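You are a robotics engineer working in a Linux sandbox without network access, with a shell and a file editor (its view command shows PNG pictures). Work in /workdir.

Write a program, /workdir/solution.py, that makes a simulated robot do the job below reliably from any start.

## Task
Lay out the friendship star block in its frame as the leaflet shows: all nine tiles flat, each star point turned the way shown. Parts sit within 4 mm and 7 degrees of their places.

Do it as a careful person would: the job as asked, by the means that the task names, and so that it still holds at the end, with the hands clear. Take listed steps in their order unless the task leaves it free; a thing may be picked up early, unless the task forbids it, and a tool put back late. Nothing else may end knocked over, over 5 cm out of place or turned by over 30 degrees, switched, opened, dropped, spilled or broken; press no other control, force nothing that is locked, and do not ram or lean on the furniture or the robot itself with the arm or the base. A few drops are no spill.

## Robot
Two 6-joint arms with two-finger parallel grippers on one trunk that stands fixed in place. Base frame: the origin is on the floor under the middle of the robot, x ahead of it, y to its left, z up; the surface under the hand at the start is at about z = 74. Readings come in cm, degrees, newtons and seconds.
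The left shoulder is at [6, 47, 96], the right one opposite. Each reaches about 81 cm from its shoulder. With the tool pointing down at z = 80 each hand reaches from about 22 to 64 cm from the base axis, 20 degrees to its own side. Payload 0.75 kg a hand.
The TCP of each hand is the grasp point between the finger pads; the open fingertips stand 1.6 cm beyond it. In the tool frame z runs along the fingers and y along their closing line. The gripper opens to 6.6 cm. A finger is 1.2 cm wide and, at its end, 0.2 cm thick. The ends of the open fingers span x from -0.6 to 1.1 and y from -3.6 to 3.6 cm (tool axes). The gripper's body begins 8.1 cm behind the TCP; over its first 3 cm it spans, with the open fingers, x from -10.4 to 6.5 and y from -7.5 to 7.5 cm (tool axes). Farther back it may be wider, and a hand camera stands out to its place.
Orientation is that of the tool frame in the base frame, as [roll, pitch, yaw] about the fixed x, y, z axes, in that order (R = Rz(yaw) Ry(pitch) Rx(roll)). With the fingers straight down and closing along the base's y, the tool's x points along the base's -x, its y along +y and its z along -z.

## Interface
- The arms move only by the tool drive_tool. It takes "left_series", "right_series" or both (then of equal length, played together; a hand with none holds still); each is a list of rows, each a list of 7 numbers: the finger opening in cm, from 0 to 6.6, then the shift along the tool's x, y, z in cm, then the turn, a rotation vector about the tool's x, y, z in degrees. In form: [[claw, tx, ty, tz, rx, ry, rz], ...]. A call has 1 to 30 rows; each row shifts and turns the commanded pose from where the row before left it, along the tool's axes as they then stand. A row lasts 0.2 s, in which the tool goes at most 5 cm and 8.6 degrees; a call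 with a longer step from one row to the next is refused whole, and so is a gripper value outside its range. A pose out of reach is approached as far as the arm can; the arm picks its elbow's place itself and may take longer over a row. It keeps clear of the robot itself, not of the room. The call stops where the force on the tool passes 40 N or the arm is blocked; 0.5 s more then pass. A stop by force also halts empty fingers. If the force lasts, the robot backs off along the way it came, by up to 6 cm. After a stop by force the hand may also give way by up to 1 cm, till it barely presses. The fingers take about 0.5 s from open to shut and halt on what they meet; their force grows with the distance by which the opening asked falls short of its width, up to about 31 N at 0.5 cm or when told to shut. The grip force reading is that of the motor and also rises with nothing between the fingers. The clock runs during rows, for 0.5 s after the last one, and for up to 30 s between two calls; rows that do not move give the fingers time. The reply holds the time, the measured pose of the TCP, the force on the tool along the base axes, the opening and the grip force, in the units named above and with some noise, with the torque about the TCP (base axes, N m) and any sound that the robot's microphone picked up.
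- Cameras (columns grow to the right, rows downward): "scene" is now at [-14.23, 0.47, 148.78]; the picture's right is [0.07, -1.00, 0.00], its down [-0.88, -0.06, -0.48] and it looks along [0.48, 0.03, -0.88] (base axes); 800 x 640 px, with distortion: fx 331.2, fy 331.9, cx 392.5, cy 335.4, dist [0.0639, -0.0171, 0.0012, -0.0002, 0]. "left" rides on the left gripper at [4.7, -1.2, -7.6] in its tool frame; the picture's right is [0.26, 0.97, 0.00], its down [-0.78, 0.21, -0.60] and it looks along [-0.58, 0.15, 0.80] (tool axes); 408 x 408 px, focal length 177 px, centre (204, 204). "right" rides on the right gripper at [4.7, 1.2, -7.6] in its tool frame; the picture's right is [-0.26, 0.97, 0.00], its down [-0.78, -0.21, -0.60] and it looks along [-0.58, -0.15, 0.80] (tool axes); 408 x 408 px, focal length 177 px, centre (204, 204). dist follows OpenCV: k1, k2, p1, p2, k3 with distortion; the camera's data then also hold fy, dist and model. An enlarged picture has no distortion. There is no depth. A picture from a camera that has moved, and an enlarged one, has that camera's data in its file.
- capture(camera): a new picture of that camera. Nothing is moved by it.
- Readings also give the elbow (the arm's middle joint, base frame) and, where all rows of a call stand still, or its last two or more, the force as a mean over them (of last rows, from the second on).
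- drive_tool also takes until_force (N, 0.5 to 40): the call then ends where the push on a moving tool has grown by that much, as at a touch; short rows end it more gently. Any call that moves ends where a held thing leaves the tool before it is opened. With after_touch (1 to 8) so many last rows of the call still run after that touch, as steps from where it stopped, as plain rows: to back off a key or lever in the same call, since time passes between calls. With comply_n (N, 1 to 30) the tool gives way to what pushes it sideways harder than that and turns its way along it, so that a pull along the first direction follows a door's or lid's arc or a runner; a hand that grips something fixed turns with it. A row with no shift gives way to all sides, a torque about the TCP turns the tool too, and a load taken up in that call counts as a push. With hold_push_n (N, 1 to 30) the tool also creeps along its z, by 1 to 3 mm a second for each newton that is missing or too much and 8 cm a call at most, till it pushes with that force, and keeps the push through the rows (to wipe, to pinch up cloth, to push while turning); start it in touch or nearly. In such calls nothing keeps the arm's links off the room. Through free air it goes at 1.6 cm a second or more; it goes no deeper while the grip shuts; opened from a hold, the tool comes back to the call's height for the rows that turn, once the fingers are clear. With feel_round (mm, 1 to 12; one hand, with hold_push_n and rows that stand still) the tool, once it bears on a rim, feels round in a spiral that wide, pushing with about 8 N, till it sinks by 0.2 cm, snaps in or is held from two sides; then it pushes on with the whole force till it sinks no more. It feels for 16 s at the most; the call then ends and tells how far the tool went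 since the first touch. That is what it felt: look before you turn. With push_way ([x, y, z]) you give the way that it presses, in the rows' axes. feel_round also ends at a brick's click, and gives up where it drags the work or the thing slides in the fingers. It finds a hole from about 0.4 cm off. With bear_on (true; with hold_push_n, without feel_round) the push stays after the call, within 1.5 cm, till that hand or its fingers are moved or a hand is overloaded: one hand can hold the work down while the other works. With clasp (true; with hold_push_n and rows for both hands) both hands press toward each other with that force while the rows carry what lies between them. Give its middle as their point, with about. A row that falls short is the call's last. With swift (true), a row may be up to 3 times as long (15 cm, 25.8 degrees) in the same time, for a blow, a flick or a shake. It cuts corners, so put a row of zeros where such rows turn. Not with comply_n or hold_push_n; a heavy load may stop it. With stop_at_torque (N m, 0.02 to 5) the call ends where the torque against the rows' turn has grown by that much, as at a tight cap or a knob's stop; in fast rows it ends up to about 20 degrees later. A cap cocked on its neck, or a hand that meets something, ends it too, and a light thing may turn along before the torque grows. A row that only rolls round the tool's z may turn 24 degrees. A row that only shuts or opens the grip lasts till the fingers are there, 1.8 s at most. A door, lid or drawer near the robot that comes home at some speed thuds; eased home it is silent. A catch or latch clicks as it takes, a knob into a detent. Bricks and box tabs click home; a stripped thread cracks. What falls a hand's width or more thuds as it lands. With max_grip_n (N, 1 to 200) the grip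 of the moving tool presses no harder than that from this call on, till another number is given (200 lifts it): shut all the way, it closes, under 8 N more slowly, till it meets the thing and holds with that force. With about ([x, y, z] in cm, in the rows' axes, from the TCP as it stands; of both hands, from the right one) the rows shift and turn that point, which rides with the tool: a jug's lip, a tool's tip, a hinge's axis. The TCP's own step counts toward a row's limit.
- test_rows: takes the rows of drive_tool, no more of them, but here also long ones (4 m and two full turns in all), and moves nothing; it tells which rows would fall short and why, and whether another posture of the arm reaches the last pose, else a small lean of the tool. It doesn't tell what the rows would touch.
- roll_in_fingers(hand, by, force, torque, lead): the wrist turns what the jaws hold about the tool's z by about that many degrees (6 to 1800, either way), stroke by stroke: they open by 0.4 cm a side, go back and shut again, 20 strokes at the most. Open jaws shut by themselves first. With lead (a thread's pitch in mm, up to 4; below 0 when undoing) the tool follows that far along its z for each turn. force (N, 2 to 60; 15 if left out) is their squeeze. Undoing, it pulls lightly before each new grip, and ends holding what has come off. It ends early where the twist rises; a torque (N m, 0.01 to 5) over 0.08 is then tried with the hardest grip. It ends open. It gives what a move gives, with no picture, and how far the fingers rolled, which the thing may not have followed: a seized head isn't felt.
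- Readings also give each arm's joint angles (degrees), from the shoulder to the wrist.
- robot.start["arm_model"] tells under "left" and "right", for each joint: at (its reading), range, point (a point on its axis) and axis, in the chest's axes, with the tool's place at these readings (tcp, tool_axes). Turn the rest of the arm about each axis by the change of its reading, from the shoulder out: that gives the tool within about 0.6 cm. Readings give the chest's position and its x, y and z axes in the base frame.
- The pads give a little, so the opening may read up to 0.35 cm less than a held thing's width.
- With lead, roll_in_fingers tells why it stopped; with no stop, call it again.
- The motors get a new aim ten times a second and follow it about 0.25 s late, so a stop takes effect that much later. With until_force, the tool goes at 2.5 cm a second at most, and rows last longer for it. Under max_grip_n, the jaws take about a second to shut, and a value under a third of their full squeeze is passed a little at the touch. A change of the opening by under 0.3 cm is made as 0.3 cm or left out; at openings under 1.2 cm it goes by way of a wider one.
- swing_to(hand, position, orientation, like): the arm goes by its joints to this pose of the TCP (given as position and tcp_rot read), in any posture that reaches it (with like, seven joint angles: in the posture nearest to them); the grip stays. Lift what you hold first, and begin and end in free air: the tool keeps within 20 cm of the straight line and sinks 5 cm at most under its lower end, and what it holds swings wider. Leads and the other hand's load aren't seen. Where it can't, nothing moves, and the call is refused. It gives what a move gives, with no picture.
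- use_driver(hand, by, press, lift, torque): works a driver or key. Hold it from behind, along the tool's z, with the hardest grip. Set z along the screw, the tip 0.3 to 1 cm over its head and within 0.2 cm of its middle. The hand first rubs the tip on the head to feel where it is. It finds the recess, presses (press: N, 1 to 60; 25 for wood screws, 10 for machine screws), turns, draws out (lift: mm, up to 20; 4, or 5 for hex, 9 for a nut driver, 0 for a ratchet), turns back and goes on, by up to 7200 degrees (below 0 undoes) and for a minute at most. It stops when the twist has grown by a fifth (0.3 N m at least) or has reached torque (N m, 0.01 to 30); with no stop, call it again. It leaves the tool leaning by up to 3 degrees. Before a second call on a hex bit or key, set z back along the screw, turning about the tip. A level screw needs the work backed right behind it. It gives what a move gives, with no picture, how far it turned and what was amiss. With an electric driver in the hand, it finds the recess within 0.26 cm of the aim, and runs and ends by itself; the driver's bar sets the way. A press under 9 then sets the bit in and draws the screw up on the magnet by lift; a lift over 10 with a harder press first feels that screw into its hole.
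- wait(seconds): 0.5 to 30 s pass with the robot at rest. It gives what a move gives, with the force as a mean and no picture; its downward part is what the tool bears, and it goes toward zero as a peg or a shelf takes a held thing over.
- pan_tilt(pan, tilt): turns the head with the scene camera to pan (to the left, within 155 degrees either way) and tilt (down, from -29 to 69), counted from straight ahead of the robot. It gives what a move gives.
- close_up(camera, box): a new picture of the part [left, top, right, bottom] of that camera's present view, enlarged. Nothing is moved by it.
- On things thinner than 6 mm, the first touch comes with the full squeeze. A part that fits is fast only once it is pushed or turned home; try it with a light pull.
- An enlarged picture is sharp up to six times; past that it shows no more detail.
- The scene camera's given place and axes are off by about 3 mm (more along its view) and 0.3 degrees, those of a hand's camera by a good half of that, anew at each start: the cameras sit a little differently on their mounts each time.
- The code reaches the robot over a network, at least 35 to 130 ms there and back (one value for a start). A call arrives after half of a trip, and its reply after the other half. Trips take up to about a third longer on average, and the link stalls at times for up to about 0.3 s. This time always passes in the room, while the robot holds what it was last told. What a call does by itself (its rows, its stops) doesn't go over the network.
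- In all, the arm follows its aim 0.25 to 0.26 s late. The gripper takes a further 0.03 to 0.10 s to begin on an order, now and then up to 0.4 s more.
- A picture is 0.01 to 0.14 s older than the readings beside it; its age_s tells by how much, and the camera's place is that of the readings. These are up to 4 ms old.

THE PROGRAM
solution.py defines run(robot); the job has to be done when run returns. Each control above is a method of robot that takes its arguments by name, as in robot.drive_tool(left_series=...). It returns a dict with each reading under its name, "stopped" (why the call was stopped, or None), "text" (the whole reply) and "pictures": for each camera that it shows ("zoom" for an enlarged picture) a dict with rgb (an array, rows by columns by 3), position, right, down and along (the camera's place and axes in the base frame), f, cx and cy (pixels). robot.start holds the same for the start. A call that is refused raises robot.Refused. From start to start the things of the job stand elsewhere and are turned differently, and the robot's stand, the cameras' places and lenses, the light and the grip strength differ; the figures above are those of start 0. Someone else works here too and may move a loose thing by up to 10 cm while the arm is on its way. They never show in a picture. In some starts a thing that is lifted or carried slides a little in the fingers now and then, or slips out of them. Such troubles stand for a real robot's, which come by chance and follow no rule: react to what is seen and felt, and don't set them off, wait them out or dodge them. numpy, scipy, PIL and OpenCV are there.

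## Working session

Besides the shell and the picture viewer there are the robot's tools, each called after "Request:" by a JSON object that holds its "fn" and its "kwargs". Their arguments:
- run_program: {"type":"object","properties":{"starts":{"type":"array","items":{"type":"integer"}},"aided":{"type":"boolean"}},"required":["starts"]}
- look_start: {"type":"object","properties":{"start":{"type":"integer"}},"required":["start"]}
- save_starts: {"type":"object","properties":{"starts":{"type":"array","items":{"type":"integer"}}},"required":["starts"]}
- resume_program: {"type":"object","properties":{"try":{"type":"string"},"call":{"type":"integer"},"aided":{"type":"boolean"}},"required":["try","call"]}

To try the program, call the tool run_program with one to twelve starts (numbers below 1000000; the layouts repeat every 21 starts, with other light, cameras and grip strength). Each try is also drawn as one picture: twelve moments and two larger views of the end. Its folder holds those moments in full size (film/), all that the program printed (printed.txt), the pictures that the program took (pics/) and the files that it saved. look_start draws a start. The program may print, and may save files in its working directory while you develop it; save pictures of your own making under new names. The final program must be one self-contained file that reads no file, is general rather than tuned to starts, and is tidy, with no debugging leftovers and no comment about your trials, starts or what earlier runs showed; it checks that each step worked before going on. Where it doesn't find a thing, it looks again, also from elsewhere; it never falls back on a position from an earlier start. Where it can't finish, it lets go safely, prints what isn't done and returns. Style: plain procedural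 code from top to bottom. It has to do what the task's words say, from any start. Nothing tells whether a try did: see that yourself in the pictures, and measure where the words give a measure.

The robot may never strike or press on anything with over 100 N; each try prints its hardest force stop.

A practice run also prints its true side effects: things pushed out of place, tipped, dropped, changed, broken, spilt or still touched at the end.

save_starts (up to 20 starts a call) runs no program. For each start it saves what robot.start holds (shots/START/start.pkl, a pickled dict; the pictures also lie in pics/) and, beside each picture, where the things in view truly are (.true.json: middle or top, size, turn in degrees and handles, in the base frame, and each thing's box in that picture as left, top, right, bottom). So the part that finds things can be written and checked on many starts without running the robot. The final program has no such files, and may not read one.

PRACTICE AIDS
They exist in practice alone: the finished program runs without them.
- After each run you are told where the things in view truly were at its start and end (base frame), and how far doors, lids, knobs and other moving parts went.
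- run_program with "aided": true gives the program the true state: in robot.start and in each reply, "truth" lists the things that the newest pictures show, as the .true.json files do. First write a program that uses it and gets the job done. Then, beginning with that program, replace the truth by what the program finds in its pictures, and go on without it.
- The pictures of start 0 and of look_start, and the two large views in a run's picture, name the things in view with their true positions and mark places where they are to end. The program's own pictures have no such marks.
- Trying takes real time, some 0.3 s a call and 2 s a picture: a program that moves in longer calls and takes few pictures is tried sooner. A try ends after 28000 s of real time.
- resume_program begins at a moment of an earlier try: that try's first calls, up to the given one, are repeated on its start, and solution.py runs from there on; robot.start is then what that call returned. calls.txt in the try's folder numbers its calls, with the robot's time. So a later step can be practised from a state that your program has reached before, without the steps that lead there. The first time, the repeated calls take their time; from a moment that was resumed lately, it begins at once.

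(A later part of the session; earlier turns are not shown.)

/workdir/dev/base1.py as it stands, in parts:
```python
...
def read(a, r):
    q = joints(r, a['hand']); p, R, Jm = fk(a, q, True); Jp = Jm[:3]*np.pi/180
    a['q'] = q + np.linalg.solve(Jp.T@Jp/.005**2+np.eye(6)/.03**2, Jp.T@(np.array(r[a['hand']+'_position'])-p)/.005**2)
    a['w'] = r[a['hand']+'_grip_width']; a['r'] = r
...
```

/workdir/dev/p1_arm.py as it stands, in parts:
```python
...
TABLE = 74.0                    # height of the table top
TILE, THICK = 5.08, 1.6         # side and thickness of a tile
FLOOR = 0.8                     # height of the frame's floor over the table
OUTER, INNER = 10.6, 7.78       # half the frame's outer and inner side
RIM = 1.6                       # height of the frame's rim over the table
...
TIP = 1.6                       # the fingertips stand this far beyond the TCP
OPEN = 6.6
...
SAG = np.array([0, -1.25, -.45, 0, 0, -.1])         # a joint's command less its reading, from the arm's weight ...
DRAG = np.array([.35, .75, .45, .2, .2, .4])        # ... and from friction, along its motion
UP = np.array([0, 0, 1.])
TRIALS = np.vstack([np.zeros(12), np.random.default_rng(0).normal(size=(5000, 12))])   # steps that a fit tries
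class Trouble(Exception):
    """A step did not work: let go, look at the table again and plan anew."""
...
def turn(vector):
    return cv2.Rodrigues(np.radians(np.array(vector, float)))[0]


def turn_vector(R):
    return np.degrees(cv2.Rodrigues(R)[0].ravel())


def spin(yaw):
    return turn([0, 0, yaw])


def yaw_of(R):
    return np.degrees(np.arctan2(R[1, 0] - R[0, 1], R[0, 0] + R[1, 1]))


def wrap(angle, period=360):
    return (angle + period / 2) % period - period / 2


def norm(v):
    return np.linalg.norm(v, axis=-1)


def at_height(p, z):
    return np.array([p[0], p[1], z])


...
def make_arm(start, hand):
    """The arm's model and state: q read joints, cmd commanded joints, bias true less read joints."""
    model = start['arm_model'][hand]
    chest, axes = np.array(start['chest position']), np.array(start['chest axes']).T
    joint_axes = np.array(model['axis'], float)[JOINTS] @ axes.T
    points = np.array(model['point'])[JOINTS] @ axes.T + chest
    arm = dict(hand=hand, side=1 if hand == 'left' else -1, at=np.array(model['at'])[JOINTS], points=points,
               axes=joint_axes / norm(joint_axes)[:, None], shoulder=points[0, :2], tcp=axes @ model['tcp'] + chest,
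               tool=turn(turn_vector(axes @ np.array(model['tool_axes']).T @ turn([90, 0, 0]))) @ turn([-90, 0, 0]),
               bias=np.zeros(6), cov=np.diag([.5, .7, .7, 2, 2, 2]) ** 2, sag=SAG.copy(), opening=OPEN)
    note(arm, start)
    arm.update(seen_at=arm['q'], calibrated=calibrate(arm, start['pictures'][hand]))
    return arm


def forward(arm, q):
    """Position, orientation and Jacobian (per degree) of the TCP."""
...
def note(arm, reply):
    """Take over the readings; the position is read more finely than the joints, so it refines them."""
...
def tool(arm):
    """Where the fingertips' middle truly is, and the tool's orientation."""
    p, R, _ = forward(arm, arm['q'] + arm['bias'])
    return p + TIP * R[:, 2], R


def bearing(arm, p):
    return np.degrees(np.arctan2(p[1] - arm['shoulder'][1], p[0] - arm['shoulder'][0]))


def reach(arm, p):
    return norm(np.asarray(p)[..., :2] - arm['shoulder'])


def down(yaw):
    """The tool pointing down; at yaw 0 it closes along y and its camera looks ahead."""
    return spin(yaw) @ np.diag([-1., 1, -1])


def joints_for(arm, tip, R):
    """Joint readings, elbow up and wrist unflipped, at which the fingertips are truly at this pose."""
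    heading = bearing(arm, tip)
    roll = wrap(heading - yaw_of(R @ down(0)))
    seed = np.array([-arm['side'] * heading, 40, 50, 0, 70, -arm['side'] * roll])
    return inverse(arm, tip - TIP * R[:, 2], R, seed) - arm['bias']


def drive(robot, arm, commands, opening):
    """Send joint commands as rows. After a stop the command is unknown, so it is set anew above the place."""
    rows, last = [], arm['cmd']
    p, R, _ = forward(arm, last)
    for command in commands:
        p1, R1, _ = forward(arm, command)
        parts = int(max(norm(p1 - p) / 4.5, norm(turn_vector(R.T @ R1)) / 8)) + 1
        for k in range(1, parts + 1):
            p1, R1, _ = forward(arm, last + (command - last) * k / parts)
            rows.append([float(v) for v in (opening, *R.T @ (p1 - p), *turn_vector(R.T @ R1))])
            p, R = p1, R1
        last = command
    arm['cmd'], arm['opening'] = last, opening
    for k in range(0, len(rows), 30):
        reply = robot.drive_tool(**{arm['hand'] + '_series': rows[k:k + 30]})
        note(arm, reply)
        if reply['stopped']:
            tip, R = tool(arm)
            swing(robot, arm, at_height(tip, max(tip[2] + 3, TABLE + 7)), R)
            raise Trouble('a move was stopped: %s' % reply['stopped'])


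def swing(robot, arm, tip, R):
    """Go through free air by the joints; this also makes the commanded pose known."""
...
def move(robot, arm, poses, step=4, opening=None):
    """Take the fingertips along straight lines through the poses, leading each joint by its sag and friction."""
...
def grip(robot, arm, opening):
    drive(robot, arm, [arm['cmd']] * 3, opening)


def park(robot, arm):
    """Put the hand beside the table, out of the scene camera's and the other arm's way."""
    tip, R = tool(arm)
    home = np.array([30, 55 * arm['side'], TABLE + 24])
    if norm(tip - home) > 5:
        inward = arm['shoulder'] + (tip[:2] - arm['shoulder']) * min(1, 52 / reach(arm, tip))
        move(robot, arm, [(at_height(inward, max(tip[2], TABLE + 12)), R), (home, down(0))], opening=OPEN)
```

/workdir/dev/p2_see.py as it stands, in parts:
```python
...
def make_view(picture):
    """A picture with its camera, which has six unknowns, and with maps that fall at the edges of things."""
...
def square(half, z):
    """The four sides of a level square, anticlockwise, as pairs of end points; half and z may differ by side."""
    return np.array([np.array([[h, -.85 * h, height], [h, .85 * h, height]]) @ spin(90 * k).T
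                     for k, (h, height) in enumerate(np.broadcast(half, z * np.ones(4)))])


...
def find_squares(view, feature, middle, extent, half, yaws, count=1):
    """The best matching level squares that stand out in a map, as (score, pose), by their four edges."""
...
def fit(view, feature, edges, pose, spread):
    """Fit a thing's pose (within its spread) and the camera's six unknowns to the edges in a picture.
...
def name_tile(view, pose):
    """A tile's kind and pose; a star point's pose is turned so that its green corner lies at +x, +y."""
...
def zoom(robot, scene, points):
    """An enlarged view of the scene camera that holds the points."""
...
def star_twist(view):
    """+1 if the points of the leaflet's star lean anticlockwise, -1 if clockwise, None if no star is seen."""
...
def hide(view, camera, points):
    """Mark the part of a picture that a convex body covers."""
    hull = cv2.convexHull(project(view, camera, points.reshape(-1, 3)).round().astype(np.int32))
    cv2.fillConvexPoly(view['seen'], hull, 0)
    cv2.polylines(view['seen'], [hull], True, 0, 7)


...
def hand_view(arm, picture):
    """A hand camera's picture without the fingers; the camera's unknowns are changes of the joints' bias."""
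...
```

```bash
cd /workdir && cat > dev/p3_job.py <<'E'


# ---------------------------------------------------------------- finding things

def aim_head(robot, attempt):
    pan, tilt = HEAD_ANGLES[attempt % len(HEAD_ANGLES)]
    robot.pan_tilt(pan=pan, tilt=tilt)
    return make_view(robot.capture(camera='scene')['pictures']['scene'])


def read_leaflet(robot, job):
    for attempt in range(len(HEAD_ANGLES)):
        job['scene'] = aim_head(robot, attempt)
        twist = star_twist(zoom(robot, job['scene'], [[72, 32, TABLE], [72, -42, TABLE], [90, 0, TABLE + 24]]))
        if twist:
            return twist
    raise Trouble('the star on the leaflet is not seen')


def find_frame(view, middle, extent, yaws):
    """The frame's pose in a scene view, or None. Its known size also corrects the view's camera."""
    for _, (p, R) in find_squares(view, 'wood', at_height(middle, TABLE + 1), extent, OUTER, yaws):
        pose, x, _, shares = fit(view, 'dark', frame_edges, (at_height(p, TABLE), R), [.4, .4, .01, .01, .01, 1.5])
        if shares.mean() > .5:
            camera = view['camera'](x)
            view['camera'] = lambda x: camera
            return pose


def find_tiles(view, frame, middle, extent):
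    """The tiles in a scene view: kind, pose, and whether each rests on the table, on the frame's floor or askew."""
    tiles, eye = [], view['camera'](np.zeros(6))[0]
    for score, pose in find_squares(view, 'lit', middle, extent, TILE / 2 - .1, range(-45, 45, 5), 11):
        if score < .7:
            break
        (p, R), _, _, shares = fit(view, 'lit', top_edges, pose, [.25, .25, .01, 7, 7, 3])
        if shares.mean() < .6:
            continue
        tile, tilt = name_tile(view, (p, R)), tilt_of(R)
        heights = TABLE + THICK + np.array([0, FLOOR, TILE / 2 * np.sin(np.radians(tilt)) + FLOOR / 2])
        on_table, on_floor, askew = eye + (p - eye) * (heights[:, None] - eye[2]) / (p[2] - eye[2])
        level = spin(yaw_of(tile['pose'][1]))
        if tilt < 8 and from_middle(frame, on_table) > OUTER + 2:
            tile.update(rest='table', pose=(on_table, level))
        elif tilt < 4 and from_middle(frame, on_floor) < PACKED + .3:
            tile.update(rest='floor', pose=(on_floor, level))
        else:
            tile.update(rest='askew', pose=(askew, tile['pose'][1]))
        tile['dbg'] = score, shares, tilt  # DEV
        tiles.append(tile)
    return tiles


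def survey(robot, job):
    """Find the frame and the tiles with the scene camera, from other head angles too if any is missing."""
    for attempt in range(len(HEAD_ANGLES)):
        if attempt:
            job['scene'] = aim_head(robot, attempt)
        wide = zoom(robot, job['scene'], [[x, y, TABLE] for x in (22, 80) for y in (-60, 60)])
        frame = find_frame(wide, (50, 0), (24, 36), job['yaw'] + np.arange(-45, 45, 3))
        if frame is None:
            continue
        job['yaw'] = yaw_of(frame[1])
        tiles = find_tiles(wide, frame, np.array([50, 0, TABLE + THICK]), (28, 58))
        if len(tiles) != 9 or any(from_middle(frame, t['pose'][0]) < OUTER + 2 for t in tiles):
            near = zoom(robot, job['scene'], square(17, 0).reshape(-1, 3) + frame[0])
            closer = find_frame(near, frame[0], (1, 1), [job['yaw']])
            if closer is None:
                continue
            frame = closer
            inside = find_tiles(near, frame, frame[0] + (FLOOR + THICK) * UP, (13, 13))
            tiles = inside + [t for t in tiles if from_middle(frame, t['pose'][0]) > OUTER
                              and all(norm(t['pose'][0] - u['pose'][0]) > 3 for u in inside)]
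        job.update(frame=frame, tiles=tiles)
        kinds = [t['kind'] for t in tiles]
        dev_survey(robot, job)  # DEV
        if [kinds.count(k) for k in ('centre', 'point', 'corner')] == [1, 4, 4] or any(t['rest'] == 'askew' for t in tiles):
            return
    raise Trouble('the frame and nine tiles are not all seen')


def look(robot, arm):
    picture = robot.capture(camera=arm['hand'])['pictures'][arm['hand']]
    LOG.append(('look', dict(arm), picture))  # DEV
    return hand_view(arm, picture)


def see(arm, view, thing):
    """Correct a thing's pose, and the arm's bias with it, from a hand camera's view. Tells whether it was there."""
    LOG.append(('see', dict(thing)))  # DEV
    if thing['kind'] == 'frame':
        pose, x, cov, shares = fit(view, 'dark', frame_edges, thing['pose'], [.7, .7, .01, .01, .01, 1.2])
        there = min(shares[0::2].max(), shares[1::2].max()) > .55
    else:
        spread = [.7, .7, .6, 3, 3, 2] if thing['rest'] == 'askew' else [.7, .7, .01, .01, .01, 1.5]
        pose, x, cov, shares = fit(view, 'shaded', tile_edges, thing['pose'], spread)
        there = shares[:4].mean() > .65 and shares[:4].min() > .25
    print('   see', thing['kind'], there, shares, pose[0] - thing['pose'][0], '%.1f' % yaw_of(pose[1] @ thing['pose'][1].T), 'bias', arm['bias'] + x)  # DEV
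    if there:
        thing['pose'], arm['bias'], arm['cov'] = pose, arm['bias'] + x, cov
    return there


def see_held(arm, view):
    """Correct the pose of the tile in the fingers, where it may have slid, and mask it in the view."""
    camera = arm['mount'][0] - TIP * UP, arm['mount'][1]
    pose, _, _, shares = fit(dict(view, camera=lambda x: camera), 'shaded', tile_edges, arm['held'], [.2, .05, .15, .3, 1.5, .3])
    print('   held', shares, pose[0], pose[0] - arm['held'][0], turn_vector(pose[1] @ arm['held'][1].T), arm['width'])  # DEV
    there = shares.mean() > .55
    if there:
        arm['held'] = pose
    corners = np.vstack([square(TILE / 2, z)[:, 0] + square(TILE / 2, z)[:, 1] for z in (0, -THICK / 2)])
    hide(view, camera, np.array([[x, y, z] for x in (-2.6, 2.6) for y in (-2.6, 2.6) for z in (0, -THICK)]) @ arm['held'][1].T + arm['held'][0])
    return there


# ---------------------------------------------------------------- choosing grips and places

def ground(job, points, without=None, margin=.3):
    """The height of whatever lies under each point."""
    away = from_middle(job['frame'], points)
    z = TABLE + np.select([away < INNER - margin, away < OUTER + margin], [FLOOR, RIM])
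    for tile in job['tiles']:
        if tile is not without:
            p, R = tile['pose']
            top = p[2] - (points - p)[:, :2] @ R[:2, 2] / R[2, 2]
            z = np.where(from_middle(tile['pose'], np.c_[points[:, :2], top]) < TILE / 2 + margin, np.maximum(z, top), z)
    return z


def reachable(arm, pose):
    q = joints_for(arm, *pose)
    p, R, _ = forward(arm, q + arm['bias'])
    return norm(p + TIP * R[:, 2] - pose[0]) < .05 and q[1] < 66.5 and q[4] > 16 and abs(q[5]) < 165


def grips(arm, job, thing, handles, depth, styles):
    """Possible grips as (cost, pose of the fingertips on the thing), the best first.

    A handle is a pose on the thing's top across whose y the fingers can close."""
    found = []
    for handle in handles:
        place = compose(thing['pose'], handle)
        under = ground(job, FINGERS @ place[1].T + place[0], thing)
        room = ((FINGERS @ place[1].T + place[0])[:, 2] - under).min() - .1
        off = wrap(bearing(arm, place[0]) - yaw_of(place[1]))
        for cost, lean, back, skew, cant in styles:
            deep = min(room, 1.25 if lean else depth)
            if deep < .35 or lean and abs(off) > 60:
                continue
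            R = spin(np.clip(off, -skew, skew)) @ turn([cant * np.sign(off), 0, 0]) @ turn([0, -lean, 0]) @ down(0)
            rise = np.sin(np.radians(lean)) + 3.4 * np.sin(np.radians(cant))
            pose = compose(handle, (np.array([.25 - back, 0, rise - deep]), R))
            if reachable(arm, compose(thing['pose'], pose)):
                found.append((cost + abs(off) / 200 + 10 * max(depth - room, 0) + .3 * (room < 1) + norm(handle[0][:2]) / 4, pose))
                break
    return sorted(found, key=lambda grip: grip[0])


def tile_handles():
    return [(spin(90 * k) @ [x, 0, 0], spin(90 * k)) for k in range(4) for x in (0, -1.2, 1.2)]


def rim_handles():
    return [(spin(90 * k) @ [x, (OUTER + INNER) / 2, RIM], spin(90 * k + flip))
            for k in range(4) for x in (-6, -3, 0, 3, 6) for flip in (0, 180)]


def gap_to_frames(frames, points):
    """The distance of each point from the nearest of these frames."""
    return np.min([norm(np.maximum(abs(local(f, points))[..., :2] - OUTER, 0)) for f in frames], 0)


def free_spot(job, tile, arms, frames):
    """The nearest roomy place on the table that these arms reach from straight above, or None."""
    spots = np.mgrid[27:62, -56:57, 0:1].reshape(3, -1).T + (TABLE + THICK) * UP
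    room = gap_to_frames(frames, spots) - 4.6
    for other in job['tiles']:
        if other is not tile:
            room = np.minimum(room, norm((spots - other['pose'][0])[:, :2]) - 7.8)
    for arm in arms:
        room = np.where((reach(arm, spots) < REACH - 1.5) & (reach(arm, spots) > 28), room, -1)
    cost = np.where(room > 0, norm(spots - tile['pose'][0]) - 8 * np.minimum(room, 2.5), np.inf)
    return spots[cost.argmin()] if room.max() > 0 else None


def workable(arm, frame, slack):
    """Whether the arm reaches all places in the frame, and the place where tiles change hands is clear of it."""
    corners = (PACKED * np.array([[1, 1, 0], [1, -1, 0], [-1, 1, 0], [-1, -1, 0]])) @ frame[1].T + frame[0]
    handover = np.array([28, -4 * arm['side'], TABLE])
    return (reach(arm, corners).max() < REACH - 1.5 + slack and gap_to_frames([frame], handover) > 6.5 - slack
            and frame[0][0] > 36 - 2 * slack)


def frame_path(job, arm):
    """Poses along a short way for the frame to a workable place, and the tiles that are in this way."""
    p, R = job['frame']
    yaw = yaw_of(R)
    best = np.inf, None, None
    for x in range(36, 56):
        for y in range(8, 28):
            goal = np.array([x, y * arm['side'], TABLE])
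            if workable(arm, (goal, spin(np.clip(yaw, -15, 15))), 0):
                path = [(p + (goal - p) * k, spin(yaw + (np.clip(yaw, -15, 15) - yaw) * k)) for k in np.linspace(0, 1, 7)]
                blocking = [t for t in job['tiles'] if t['rest'] == 'table' and gap_to_frames(path[1:], t['pose'][0]) < 4]
                cost = norm(goal - p) + 2 * len(blocking)
                if cost < best[0]:
                    best = cost, path, blocking
    return best[1:]


# ---------------------------------------------------------------- handling

def raised(pose, by):
    return pose[0] + by * UP, pose[1]


def lower(robot, arm, pose, sideways, upright):
    """Come down to a pose in one run; after a miss beyond the tolerances, come down again with a corrected aim."""
    aim = pose[0]
    for attempt in range(4):
        if attempt:
            move(robot, arm, [(aim + 2.2 * UP, pose[1])], 1.5)
        move(robot, arm, [(aim, pose[1])], .8)
        miss = tool(arm)[0] - pose[0]
        print('   lower', attempt, miss)  # DEV
        if norm(miss[:2]) < sideways and abs(miss[2]) < upright * (1 + attempt / 4):
            return
        if attempt and miss[2] > .4:
            break
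        aim = aim - np.clip(.8 * miss, -.4, .4)
    raise Trouble('the hand does not come down where it should')


def take(robot, arm, thing, hold, width):
    """Look at a thing from just above, come down on it and shut the fingers."""
    seen = False
    for shift in LOOK_FROM:
        above = raised(compose(thing['pose'], hold), 4.5)
        move(robot, arm, [(above[0] + (0 if seen else spin(bearing(arm, above[0])) @ shift), above[1])], opening=OPEN)
        seen = see(arm, look(robot, arm), thing)
        pose, (tip, R) = compose(thing['pose'], hold), tool(arm)
        if seen and norm((pose[0] - tip)[:2]) < 1 and norm(turn_vector(R.T @ pose[1])) < 3:
            break
    if not seen:
        raise Trouble('the %s is not where it was seen' % thing['kind'])
    move(robot, arm, [raised(pose, 3)], 1)
    lower(robot, arm, pose, .4, .13)
    grip(robot, arm, 0)
    print('   grip', arm['width'], tool(arm)[0] - pose[0])  # DEV
    if abs(arm['width'] - width) > .35:
        raise Trouble('the fingers missed the %s' % thing['kind'])


def pick(robot, arm, tile, hold):
    """Take a tile and lift it; it squares itself up between the fingers."""
    take(robot, arm, tile, hold, TILE - .1)
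    p, R = relative(tool(arm), tile['pose'])
    across = R @ np.round(R[1] * [1, 1, 0] / abs(R[1, :2]).max() / 1.9)
    arm['held'] = p * [1, 0, 1], turn(np.degrees(np.cross(across / norm(across), [0, 1, 0]))) @ R
    p, R = tile['pose']
    carry(robot, arm, [(at_height(p, CARRY), compose(tool(arm), arm['held'])[1])], 1.5)


def holding(arm, pose):
    """The pose of the fingertips that gives the held tile this pose."""
    return compose(pose, relative(arm['held'], (np.zeros(3), np.eye(3))))


def carry(robot, arm, poses, step=3):
    move(robot, arm, [holding(arm, pose) for pose in poses], step)
    if abs(arm['width'] - TILE) > .45:
        raise Trouble('the tile has left the fingers')


def release(robot, arm, opening):
    grip(robot, arm, opening)
    arm['held'] = None
    tip, R = tool(arm)
    move(robot, arm, [(at_height(tip, max(tip[2], CARRY) + 1), R)], 1.5)


def set_down(robot, arm, spot):
    """Put the held tile flat on a spot, turned no more than the arm needs."""
    tip, R = tool(arm)
    now = compose((tip, R), arm['held'])
    yaw = yaw_of(now[1]) + bearing(arm, spot) - bearing(arm, tip)
    for extra in sorted(range(-180, 180, 15), key=abs):
        pose = spot, spin(yaw + extra)
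        if reachable(arm, holding(arm, pose)) and reachable(arm, holding(arm, raised(pose, 3))):
            break
    else:
        raise Trouble('the free spot is out of reach')
    carry(robot, arm, [(at_height(now[0], CARRY), now[1]), (at_height(spot, CARRY), pose[1])])
    carry(robot, arm, [raised(pose, -.1)], .8)
    release(robot, arm, OPEN)


def shift_tile(robot, job, tile, frames, spot=None):
    """Move a tile with the nearer arm to a spot, or else to any free one clear of these frames."""
    for arm in sorted(job['arms'], key=lambda a: reach(a, tile['pose'][0]) - 8 * (a is job['arm'] and spot is None and reach(a, tile['pose'][0]) < REACH)):
        options = grips(arm, job, tile, tile_handles(), 1, STYLES)
        goal = free_spot(job, tile, [arm], frames) if spot is None else spot
        if options and goal is not None:
            print('shift', arm['hand'], tile['kind'], tile['pose'][0], 'to', goal, 'cost %.1f' % options[0][0])  # DEV
            pick(robot, arm, tile, options[0][1])
            return set_down(robot, arm, goal)
    raise Trouble('a %s tile cannot be gripped' % tile['kind'])


def pull_frame(robot, job, arm, path):
    """Pinch the frame's rim and slide it along the path."""
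    frame = dict(kind='frame', pose=job['frame'])
    for _, hold in grips(arm, job, frame, rim_handles(), .72, STYLES[:-3]):
        if all(reachable(arm, compose(pose, hold)) for pose in path):
            break
    else:
        raise Trouble("the frame's rim cannot be gripped")
    print('pull', job['frame'][0], path[-1][0], hold[0])  # DEV
    take(robot, arm, frame, hold, OUTER - INNER)
    job['drawn'] = job['drawn'] + path[-1][0] - path[0][0]
    if job['home'] is None:
        job['home'] = job['frame'][0]
    hold = relative(frame['pose'], tool(arm))
    move(robot, arm, [compose(path[-1], hold)], .7)
    release(robot, arm, arm['width'] + 1.5)


def push(robot, arm, start, way, opening):
    """Lower the fingertips, side by side, at a point, and move them along a way."""
    for lean in range(0, 30, 4):
        R = turn(spin(bearing(arm, start)) @ [0, -lean, 0]) @ down(np.degrees(np.arctan2(way[1], way[0])))
        tip = start + UP * np.sin(np.radians(lean)) * (1 + opening / 3)
        if reachable(arm, (tip, R)) and reachable(arm, (tip + way, R)):
            break
    else:
        raise Trouble('the place to push at is out of reach')
    move(robot, arm, [(at_height(tip, CARRY + 1), R)], opening=opening)
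    lower(robot, arm, (tip, R), .5, .2)
    move(robot, arm, [(tip + way, R)], .5)
    tip = tool(arm)[0] - .8 * way / norm(way)
    move(robot, arm, [(tip + .3 * UP, R), (at_height(tip, CARRY + 1), R)], 1)


def push_frame_back(robot, job, arm):
    """Push the frame at the middle of one side toward where it stood."""
    frame = dict(kind='frame', pose=job['frame'])
    way = local(frame['pose'], job['home'])
    axis = 1 if abs(way[1]) > 2.5 else 0
    ahead = frame['pose'][1][:, axis] * np.sign(way[axis])
    start = frame['pose'][0] - ahead * (OUTER + 1.8) + .6 * UP
    print('push back', way, axis)  # DEV
    push(robot, arm, start, ahead * (min(abs(way[axis]) - 1.2, 8) + 1.8), OPEN)


# ---------------------------------------------------------------- laying the block

def make_slots(arm, twist):
    """The nine places in the leaflet's order, far row first, each row from the arm's side on."""
    return [dict(index=np.array([i, j]), at=TILE * np.array([1 - i, (1 - j) * arm['side'], 0]),
                 kind=('centre', 'point', 'corner')[(i != 1) + (j != 1)],
                 yaw=90 * round(np.arctan2((1 - j) * arm['side'], 1 - i) / np.pi * 2) + 135 * twist - 45)
            for i in range(3) for j in range(3)]


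def belongs(frame, tile, slot, within):
    p, R = relative(frame, tile['pose'])
    return (tile['kind'] == slot['kind'] and abs(p - slot['at'])[:2].max() < within
            and abs(wrap(yaw_of(R) - slot['yaw'], 360 if slot['kind'] == 'point' else 90)) < 12)


def choose_grip(arm, job, tile, slot):
    """A shallow grip from straight above and the tile's yaw in the frame, such that the wrist reaches both."""
    options = []
    for cost, hold in grips(arm, job, tile, tile_handles()[::3], DEPTH, STYLES[:1]):
        for yaw in [slot['yaw']] if slot['kind'] == 'point' else range(0, 360, 90):
            there = compose(compose(job['frame'], (slot['at'] + CARRY_IN_FRAME * UP, spin(yaw))), hold)
            if reachable(arm, there):
                options.append((cost + abs(wrap(yaw_of(there[1] @ down(0)) - job['yaw'])) / 90, hold, yaw))
    return min(options, key=lambda option: option[0])[1:] if options else None


def lay(robot, job, arm, tile, slot, slots, hold, yaw):
    """Lay a tile: come down clear of its neighbours, slide it against them just over the rim, and let it in."""
    inward = np.array([1, arm['side']])
    snug = PACKED - TILE * slot['index']
    aim = snug + np.array([-.3, 0, .25])[slot['index']]
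    high, low = np.minimum(aim, snug), np.full(2, -np.inf)
    for other in slots:
        apart = other['index'] - slot['index']
        if other['tile'] is not None and abs(apart).max() == 1:
            at = local(job['frame'], other['tile']['pose'][0])[:2] * inward
            high = np.where(apart == -1, np.minimum(high, at - TILE), high)
            low = np.where((apart == 1) & (apart[::-1] == 0), at + TILE, low)
    entry = np.maximum(high - .8, (high + low) / 2)
    frame = dict(kind='frame', pose=job['frame'])

    def pose(at, height):
        return compose(frame['pose'], (np.r_[at * inward, FLOOR + THICK + height], spin(yaw)))

    def check():
        view = look(robot, arm)
        return see_held(arm, view) & see(arm, view, frame)

    def now():
        p = local(frame['pose'], compose(tool(arm), arm['held'])[0])
        return p[:2] * inward, p[2] - FLOOR - THICK

    print('lay', slot['index'], tile['kind'], tile['pose'][0], 'entry', entry - snug)  # DEV
    pick(robot, arm, tile, hold)
    hover = CARRY - TABLE - FLOOR - THICK
    for shift in LOOK_FROM:
        carry(robot, arm, [pose(entry + shift[:2], hover + shift[2])])
        if check():
            break
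    else:
        raise Trouble('the frame or the held tile is not seen as expected')
    carry(robot, arm, [pose(entry, hover)], 1)
    lower(robot, arm, holding(arm, pose(entry, 1.15)), .35, .15)
    for attempt in range(4):
        carry(robot, arm, [pose(aim, 1.15)], .35)
        if not check():
            raise Trouble('the frame or the held tile is not seen as expected')
        at, height = now()
        print('   slid', at - snug, '%.2f' % height, 'tilt', turn_vector(relative(pose(aim, 0), compose(tool(arm), arm['held']))[1]))  # DEV
        short = at < snug - np.where(slot['index'] == 2, .35, .65)
        over = (at > snug + .05) & (slot['index'] == 0)
        if not (short | over).any():
            break
        aim = aim - over * (at - snug + .3) + short * .3
        if over.any():
            carry(robot, arm, [pose(entry, 1.15)], .35)
    else:
        raise Trouble('the tile does not slide into its place')
    depth = THICK + tool(arm)[0][2] - compose(tool(arm), arm['held'])[0][2]
    carry(robot, arm, [pose(aim, THICK - depth - .05)], .25)
    print('   down', now()[0] - snug, '%.2f' % now()[1], 'depth %.2f' % (THICK - depth))  # DEV
    release(robot, arm, TILE + .6)


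def next_step(robot, job):
    """Do the one thing that the table calls for. Returns True when nothing is left to do."""
    frame, tiles = job['frame'], job['tiles']
    if not any(t['rest'] == 'floor' for t in tiles) or job['arm'] is None:
        job['arm'] = min(job['arms'], key=lambda a: reach(a, frame[0]))
    arm = job['arm']
    slots = make_slots(arm, job['twist'])
    for slot in slots:
        slot['tile'] = next((t for t in tiles if t['rest'] == 'floor' and belongs(frame, t, slot, 1.6)), None)
    empty = [slot for slot in slots if slot['tile'] is None]
    loose = [t for t in tiles if all(t is not slot['tile'] for slot in slots)]
    job['laid'] = 9 - len(empty)
    if not empty:
        if job['home'] is None or norm(frame[0] - job['home']) < 3.8:
            return True
        return push_frame_back(robot, job, arm)
    if not workable(arm, frame, 1.2):
        path, blocking = frame_path(job, arm)
        if blocking:
            return shift_tile(robot, job, blocking[0], path)
        return pull_frame(robot, job, arm, path)
    for tile in loose:
        if tile['rest'] != 'table' or min(reach(a, tile['pose'][0]) for a in job['arms']) > REACH:
            return shift_tile(robot, job, tile, [frame])
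    fitting = sorted((t for t in loose if t['kind'] == empty[0]['kind']), key=lambda t: reach(arm, t['pose'][0]))
    near = [t for t in fitting if reach(arm, t['pose'][0]) <= REACH]
    for tile in reversed(near):
        choice = choose_grip(arm, job, tile, empty[0])
        if choice:
            return lay(robot, job, arm, tile, empty[0], slots, *choice)
    if near:
        return shift_tile(robot, job, near[0], [frame])
    spot = free_spot(job, fitting[0], job['arms'], [frame])
    if spot is not None:
        return shift_tile(robot, job, fitting[0], [frame], spot)
    handover = np.array([28, -4 * arm['side'], TABLE]), np.eye(3)
    blocking = min((t for t in loose if t is not fitting[0]), key=lambda t: norm(t['pose'][0] - handover[0]))
    return shift_tile(robot, job, blocking, [frame, handover])


def let_go(robot, job, arm):
    """After a trouble: put a held tile on a free spot, or else open the fingers, and lift the hand."""
    if arm['held'] is not None and abs(arm['width'] - TILE) < .45:
        spot = free_spot(job, dict(pose=compose(tool(arm), arm['held'])), [arm], [job['frame']])
        set_down(robot, arm, spot)
    elif tool(arm)[0][2] < CARRY or arm['held'] is not None:
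        release(robot, arm, min(arm['width'] + 1, OPEN))


def run(robot):
    job = dict(arms=[make_arm(robot.start, hand) for hand in ('left', 'right')], arm=None, home=None, yaw=0, laid=0, drawn=0)
    for arm in job['arms']:
        swing(robot, arm, np.array([30, 55 * arm['side'], TABLE + 24]), down(0))
    job['twist'] = read_leaflet(robot, job)
    troubles = 0
    for step in range(70):
        try:
            for arm in job['arms']:
                let_go(robot, job, arm)
                park(robot, arm)
            survey(robot, job)
            if next_step(robot, job):
                print('The block is laid.')
                break
        except Trouble as trouble:
            print('Trouble:', trouble)
            troubles += 1
            if troubles > 5:
                break
    dev_end(robot, job)  # DEV
E
python - <<'E'
s=open('/workdir/dev/p1_arm.py').read()
s=s.replace('''def at_height(p, z):
    return np.array([p[0], p[1], z])
''','''def tilt_of(R):
    return np.degrees(np.arccos(min(R[2, 2], 1)))


def at_height(p, z):
    return np.array([p[0], p[1], z])


def compose(a, b):
    """A pose is a position and a rotation matrix. This gives b, told in a's axes, in the base frame."""
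    return a[0] + a[1] @ b[0], a[1] @ b[1]


def local(pose, points):
    return (points - pose[0]) @ pose[1]


def relative(a, b):
    return local(a, b[0]), a[1].T @ b[1]


def from_middle(pose, points):
    """How far points are from the middle of a square thing, along the farther of its two axes."""
    return abs(local(pose, points))[..., :2].max(-1)
''')
s=s.replace("UP = np.array([0, 0, 1.])","""PACKED = INNER - TILE / 2       # how far from the frame's middle a tile lies that touches the rim
REACH = 58                      # how far from its shoulder an arm works with the fingers straight down
CARRY = TABLE + 5.6             # height of a carried tile's top
CARRY_IN_FRAME = 3.6
DEPTH = .7                      # how far the fingertips go down the sides of a tile that is to be laid
FINGERS = np.array([[x, y, 0] for x in (-.7, .7) for y in (-3.7, -3, 3, 3.7)])      # where open fingers need room
# Grips as cost, lean of the tool, setback from the middle, skew and cant, each reaching farther than the last.
STYLES = [(0, 0, 0, 0, 0), (.6, 10, 0, 0, 0), (1.2, 20, .5, 0, 0), (1.8, 30, .8, 0, 0), (2.4, 36, 1, 4, 0),
          (3, 42, 1.2, 8, 0), (4, 44, 1.3, 12, 4), (5, 46, 1.5, 13, 7)]
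HEAD_ANGLES = [(0, 48), (-8, 44), (8, 52), (0, 40)]
LOOK_FROM = np.array([[0, 0, 0], [-2, 1.5, 2], [-2, -2, 4], [0, 0, 1.5]])           # shifts for a second look
UP = np.array([0, 0, 1.])""")
s=s.replace("sag=SAG.copy(), opening=OPEN)","sag=SAG.copy(), opening=OPEN, held=None)")
s=s.replace('''            tip, R = tool(arm)
            swing(robot, arm, at_height(tip, max(tip[2] + 3, TABLE + 7)), R)
''','''            opening = opening if arm['held'] is not None else min(arm['width'] + 1, OPEN)
            lift = tool(arm)[1].T @ UP * 1.5
            rows = [[float(opening), 0, 0, 0, 0, 0, 0]] * 3 + [[float(opening), *lift.tolist(), 0, 0, 0]] * 4
            note(arm, robot.drive_tool(**{arm['hand'] + '_series': rows}))
            swing(robot, arm, *tool(arm))
''')
open('/workdir/dev/p1_arm.py','w').write(s)
E
cat > dev/x_head.py <<'E'
import pickle, builtins, io  # DEV
LOG = []  # DEV
OUT = io.StringIO()  # DEV
np.set_printoptions(precision=2, suppress=True, linewidth=200)  # DEV
def print(*a):  # DEV
    builtins.print(*a, file=OUT)  # DEV
    if str(a[0])[:3] in ('Tro', 'The', 'END', 'Not'): builtins.print(*a)  # DEV
def dev_survey(robot, job):  # DEV
    f = job['frame']  # DEV
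    print('survey frame', f[0][:2], '%.1f' % yaw_of(f[1]), len(job['tiles']), ' | '.join('%s %s %.2f %.2f y%.0f t%.1f s%.2f %.2f' % (t['kind'], t['rest'], *local(f, t['pose'][0])[:2], yaw_of(f[1].T @ t['pose'][1]), t['dbg'][2], t['dbg'][0], t['dbg'][1].min()) for t in job['tiles'] if t['rest'] != 'table'))  # DEV
    open('log.txt', 'w').write(OUT.getvalue())  # DEV
def dev_end(robot, job):  # DEV
    print('END laid', job['laid'])  # DEV
    open('log.txt', 'w').write(OUT.getvalue())  # DEV
    for e in LOG:  # DEV
        for p in e:  # DEV
            if isinstance(p, dict) and 'rgb' in p and p['rgb'].ndim == 3: p['rgb'] = cv2.imencode('.jpg', p['rgb'], [1, 97, cv2.IMWRITE_JPEG_SAMPLING_FACTOR, cv2.IMWRITE_JPEG_SAMPLING_FACTOR_444])[1]  # DEV
    pickle.dump(LOG, open('log.pkl', 'wb'))  # DEV
E
cat dev/p1_arm.py dev/x_head.py dev/p2_see.py dev/p3_job.py > solution.py; python -c "import solution"
```

```text
(no output)
```

Request:
{"fn": "run_program", "kwargs": {"starts": [3,0], "aided": true}}

```text
start 3: the program ran to its end; ended at 300 s after 214 calls; force stops 0; side effects: none; picture: runs/011_start3/film.png
truly, at the start (base frame, cm): block frame middle [47.8, -4.5, 74.8], turned -89.0 degrees; corner tile middle [49.0, 14.6, 74.8], turned 80.0 degrees; star point tile middle [37.3, -25.0, 74.8], turned -168.0 degrees; corner tile middle [34.3, -36.0, 74.8], turned -66.0 degrees; star point tile middle [55.5, 23.1, 74.8], turned -4.0 degrees; centre tile middle [28.7, 25.3, 74.8], turned 99.0 degrees; star point tile middle [52.9, -34.0, 74.8], turned -1.0 degrees; corner tile middle [60.7, -28.0, 74.8], turned 48.0 degrees; star point tile middle [39.4, 21.6, 74.8], turned 0.0 degrees; corner tile middle [65.1, 27.9, 74.8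], turned -19.0 degrees
truly, at the end (base frame, cm): block frame middle [43.8, -15.4, 74.8], turned -96.0 degrees; corner tile middle [49.0, 14.6, 74.8], turned 80.0 degrees; star point tile middle [43.4, -20.3, 75.6], turned 174.0 degrees; corner tile middle [49.0, -10.9, 75.6], turned 175.0 degrees; star point tile middle [55.5, 23.1, 74.8], turned -4.0 degrees; centre tile middle [28.7, 25.3, 74.8], turned 99.0 degrees; star point tile middle [48.9, -16.0, 75.6], turned -94.0 degrees; corner tile middle [48.4, -21.1, 75.6], turned -6.0 degrees; star point tile middle [39.4, 21.6, 74.8], turned 0.0 degrees; corner tile middle [60.1, 32.4, 74.8], turned -17.0 degrees
Trouble: the frame is not where it was seen
Trouble: the frame and nine tiles are not all seen
Trouble: a corner tile cannot be gripped
Trouble: a corner tile cannot be gripped
Trouble: a corner tile cannot be gripped
Trouble: a corner tile cannot be gripped
END laid 4

start 0: the program ran to its end; ended at 304 s after 222 calls; force stops 0; side effects: star tile2 is still touched; picture: runs/011_start0/film.png
truly, at the start (base frame, cm): block frame middle [56.2, -2.5, 74.8], turned -88.0 degrees; corner tile middle [58.8, 20.0, 74.8], turned 31.0 degrees; star point tile middle [32.1, -33.2, 74.8], turned -131.0 degrees; corner tile middle [54.4, -22.3, 74.8], turned 53.0 degrees; star point tile middle [33.3, 0.5, 74.8], turned -167.0 degrees; centre tile middle [67.3, 28.6, 74.8], turned -65.0 degrees; star point tile middle [46.4, -31.8, 74.8], turned 19.0 degrees; corner tile middle [38.0, -14.7, 74.8], turned -99.0 degrees; star point tile middle [47.0, 24.7, 74.8], turned -121.0 degrees; corner tile middle [35.2, 32.2, 74.8], turned 87.0 degrees
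truly, at the end (base frame, cm): block frame middle [45.0, -14.7, 74.8], turned -88.0 degrees; corner tile middle [56.6, 21.3, 74.8], turned 31.0 degrees; star point tile middle [32.1, -33.2, 74.8], turned -131.0 degrees; corner tile middle [51.5, -20.1, 76.5], turned 2.0 degrees; star point tile middle [33.3, 0.5, 74.8], turned -167.0 degrees; centre tile middle [60.7, 31.5, 74.8], turned -64.0 degrees; star point tile middle [46.4, -31.8, 74.8], turned 19.0 degrees; corner tile middle [28.0, -17.6, 74.8], turned -91.0 degrees; star point tile middle [47.0, 24.7, 74.8], turned -121.0 degrees; corner tile middle [35.2, 32.2, 74.8], turned 87.0 degrees; star block leaflet middle [82.8, -7.3, 87.3], turned -90.0 degrees
Trouble: the frame or the held tile is not seen as expected
Trouble: the frame or the held tile is not seen as expected
Trouble: the frame or the held tile is not seen as expected
Trouble: the frame or the held tile is not seen as expected
Trouble: the tile does not slide into its place
Trouble: the frame or the held tile is not seen as expected
END laid 0
```

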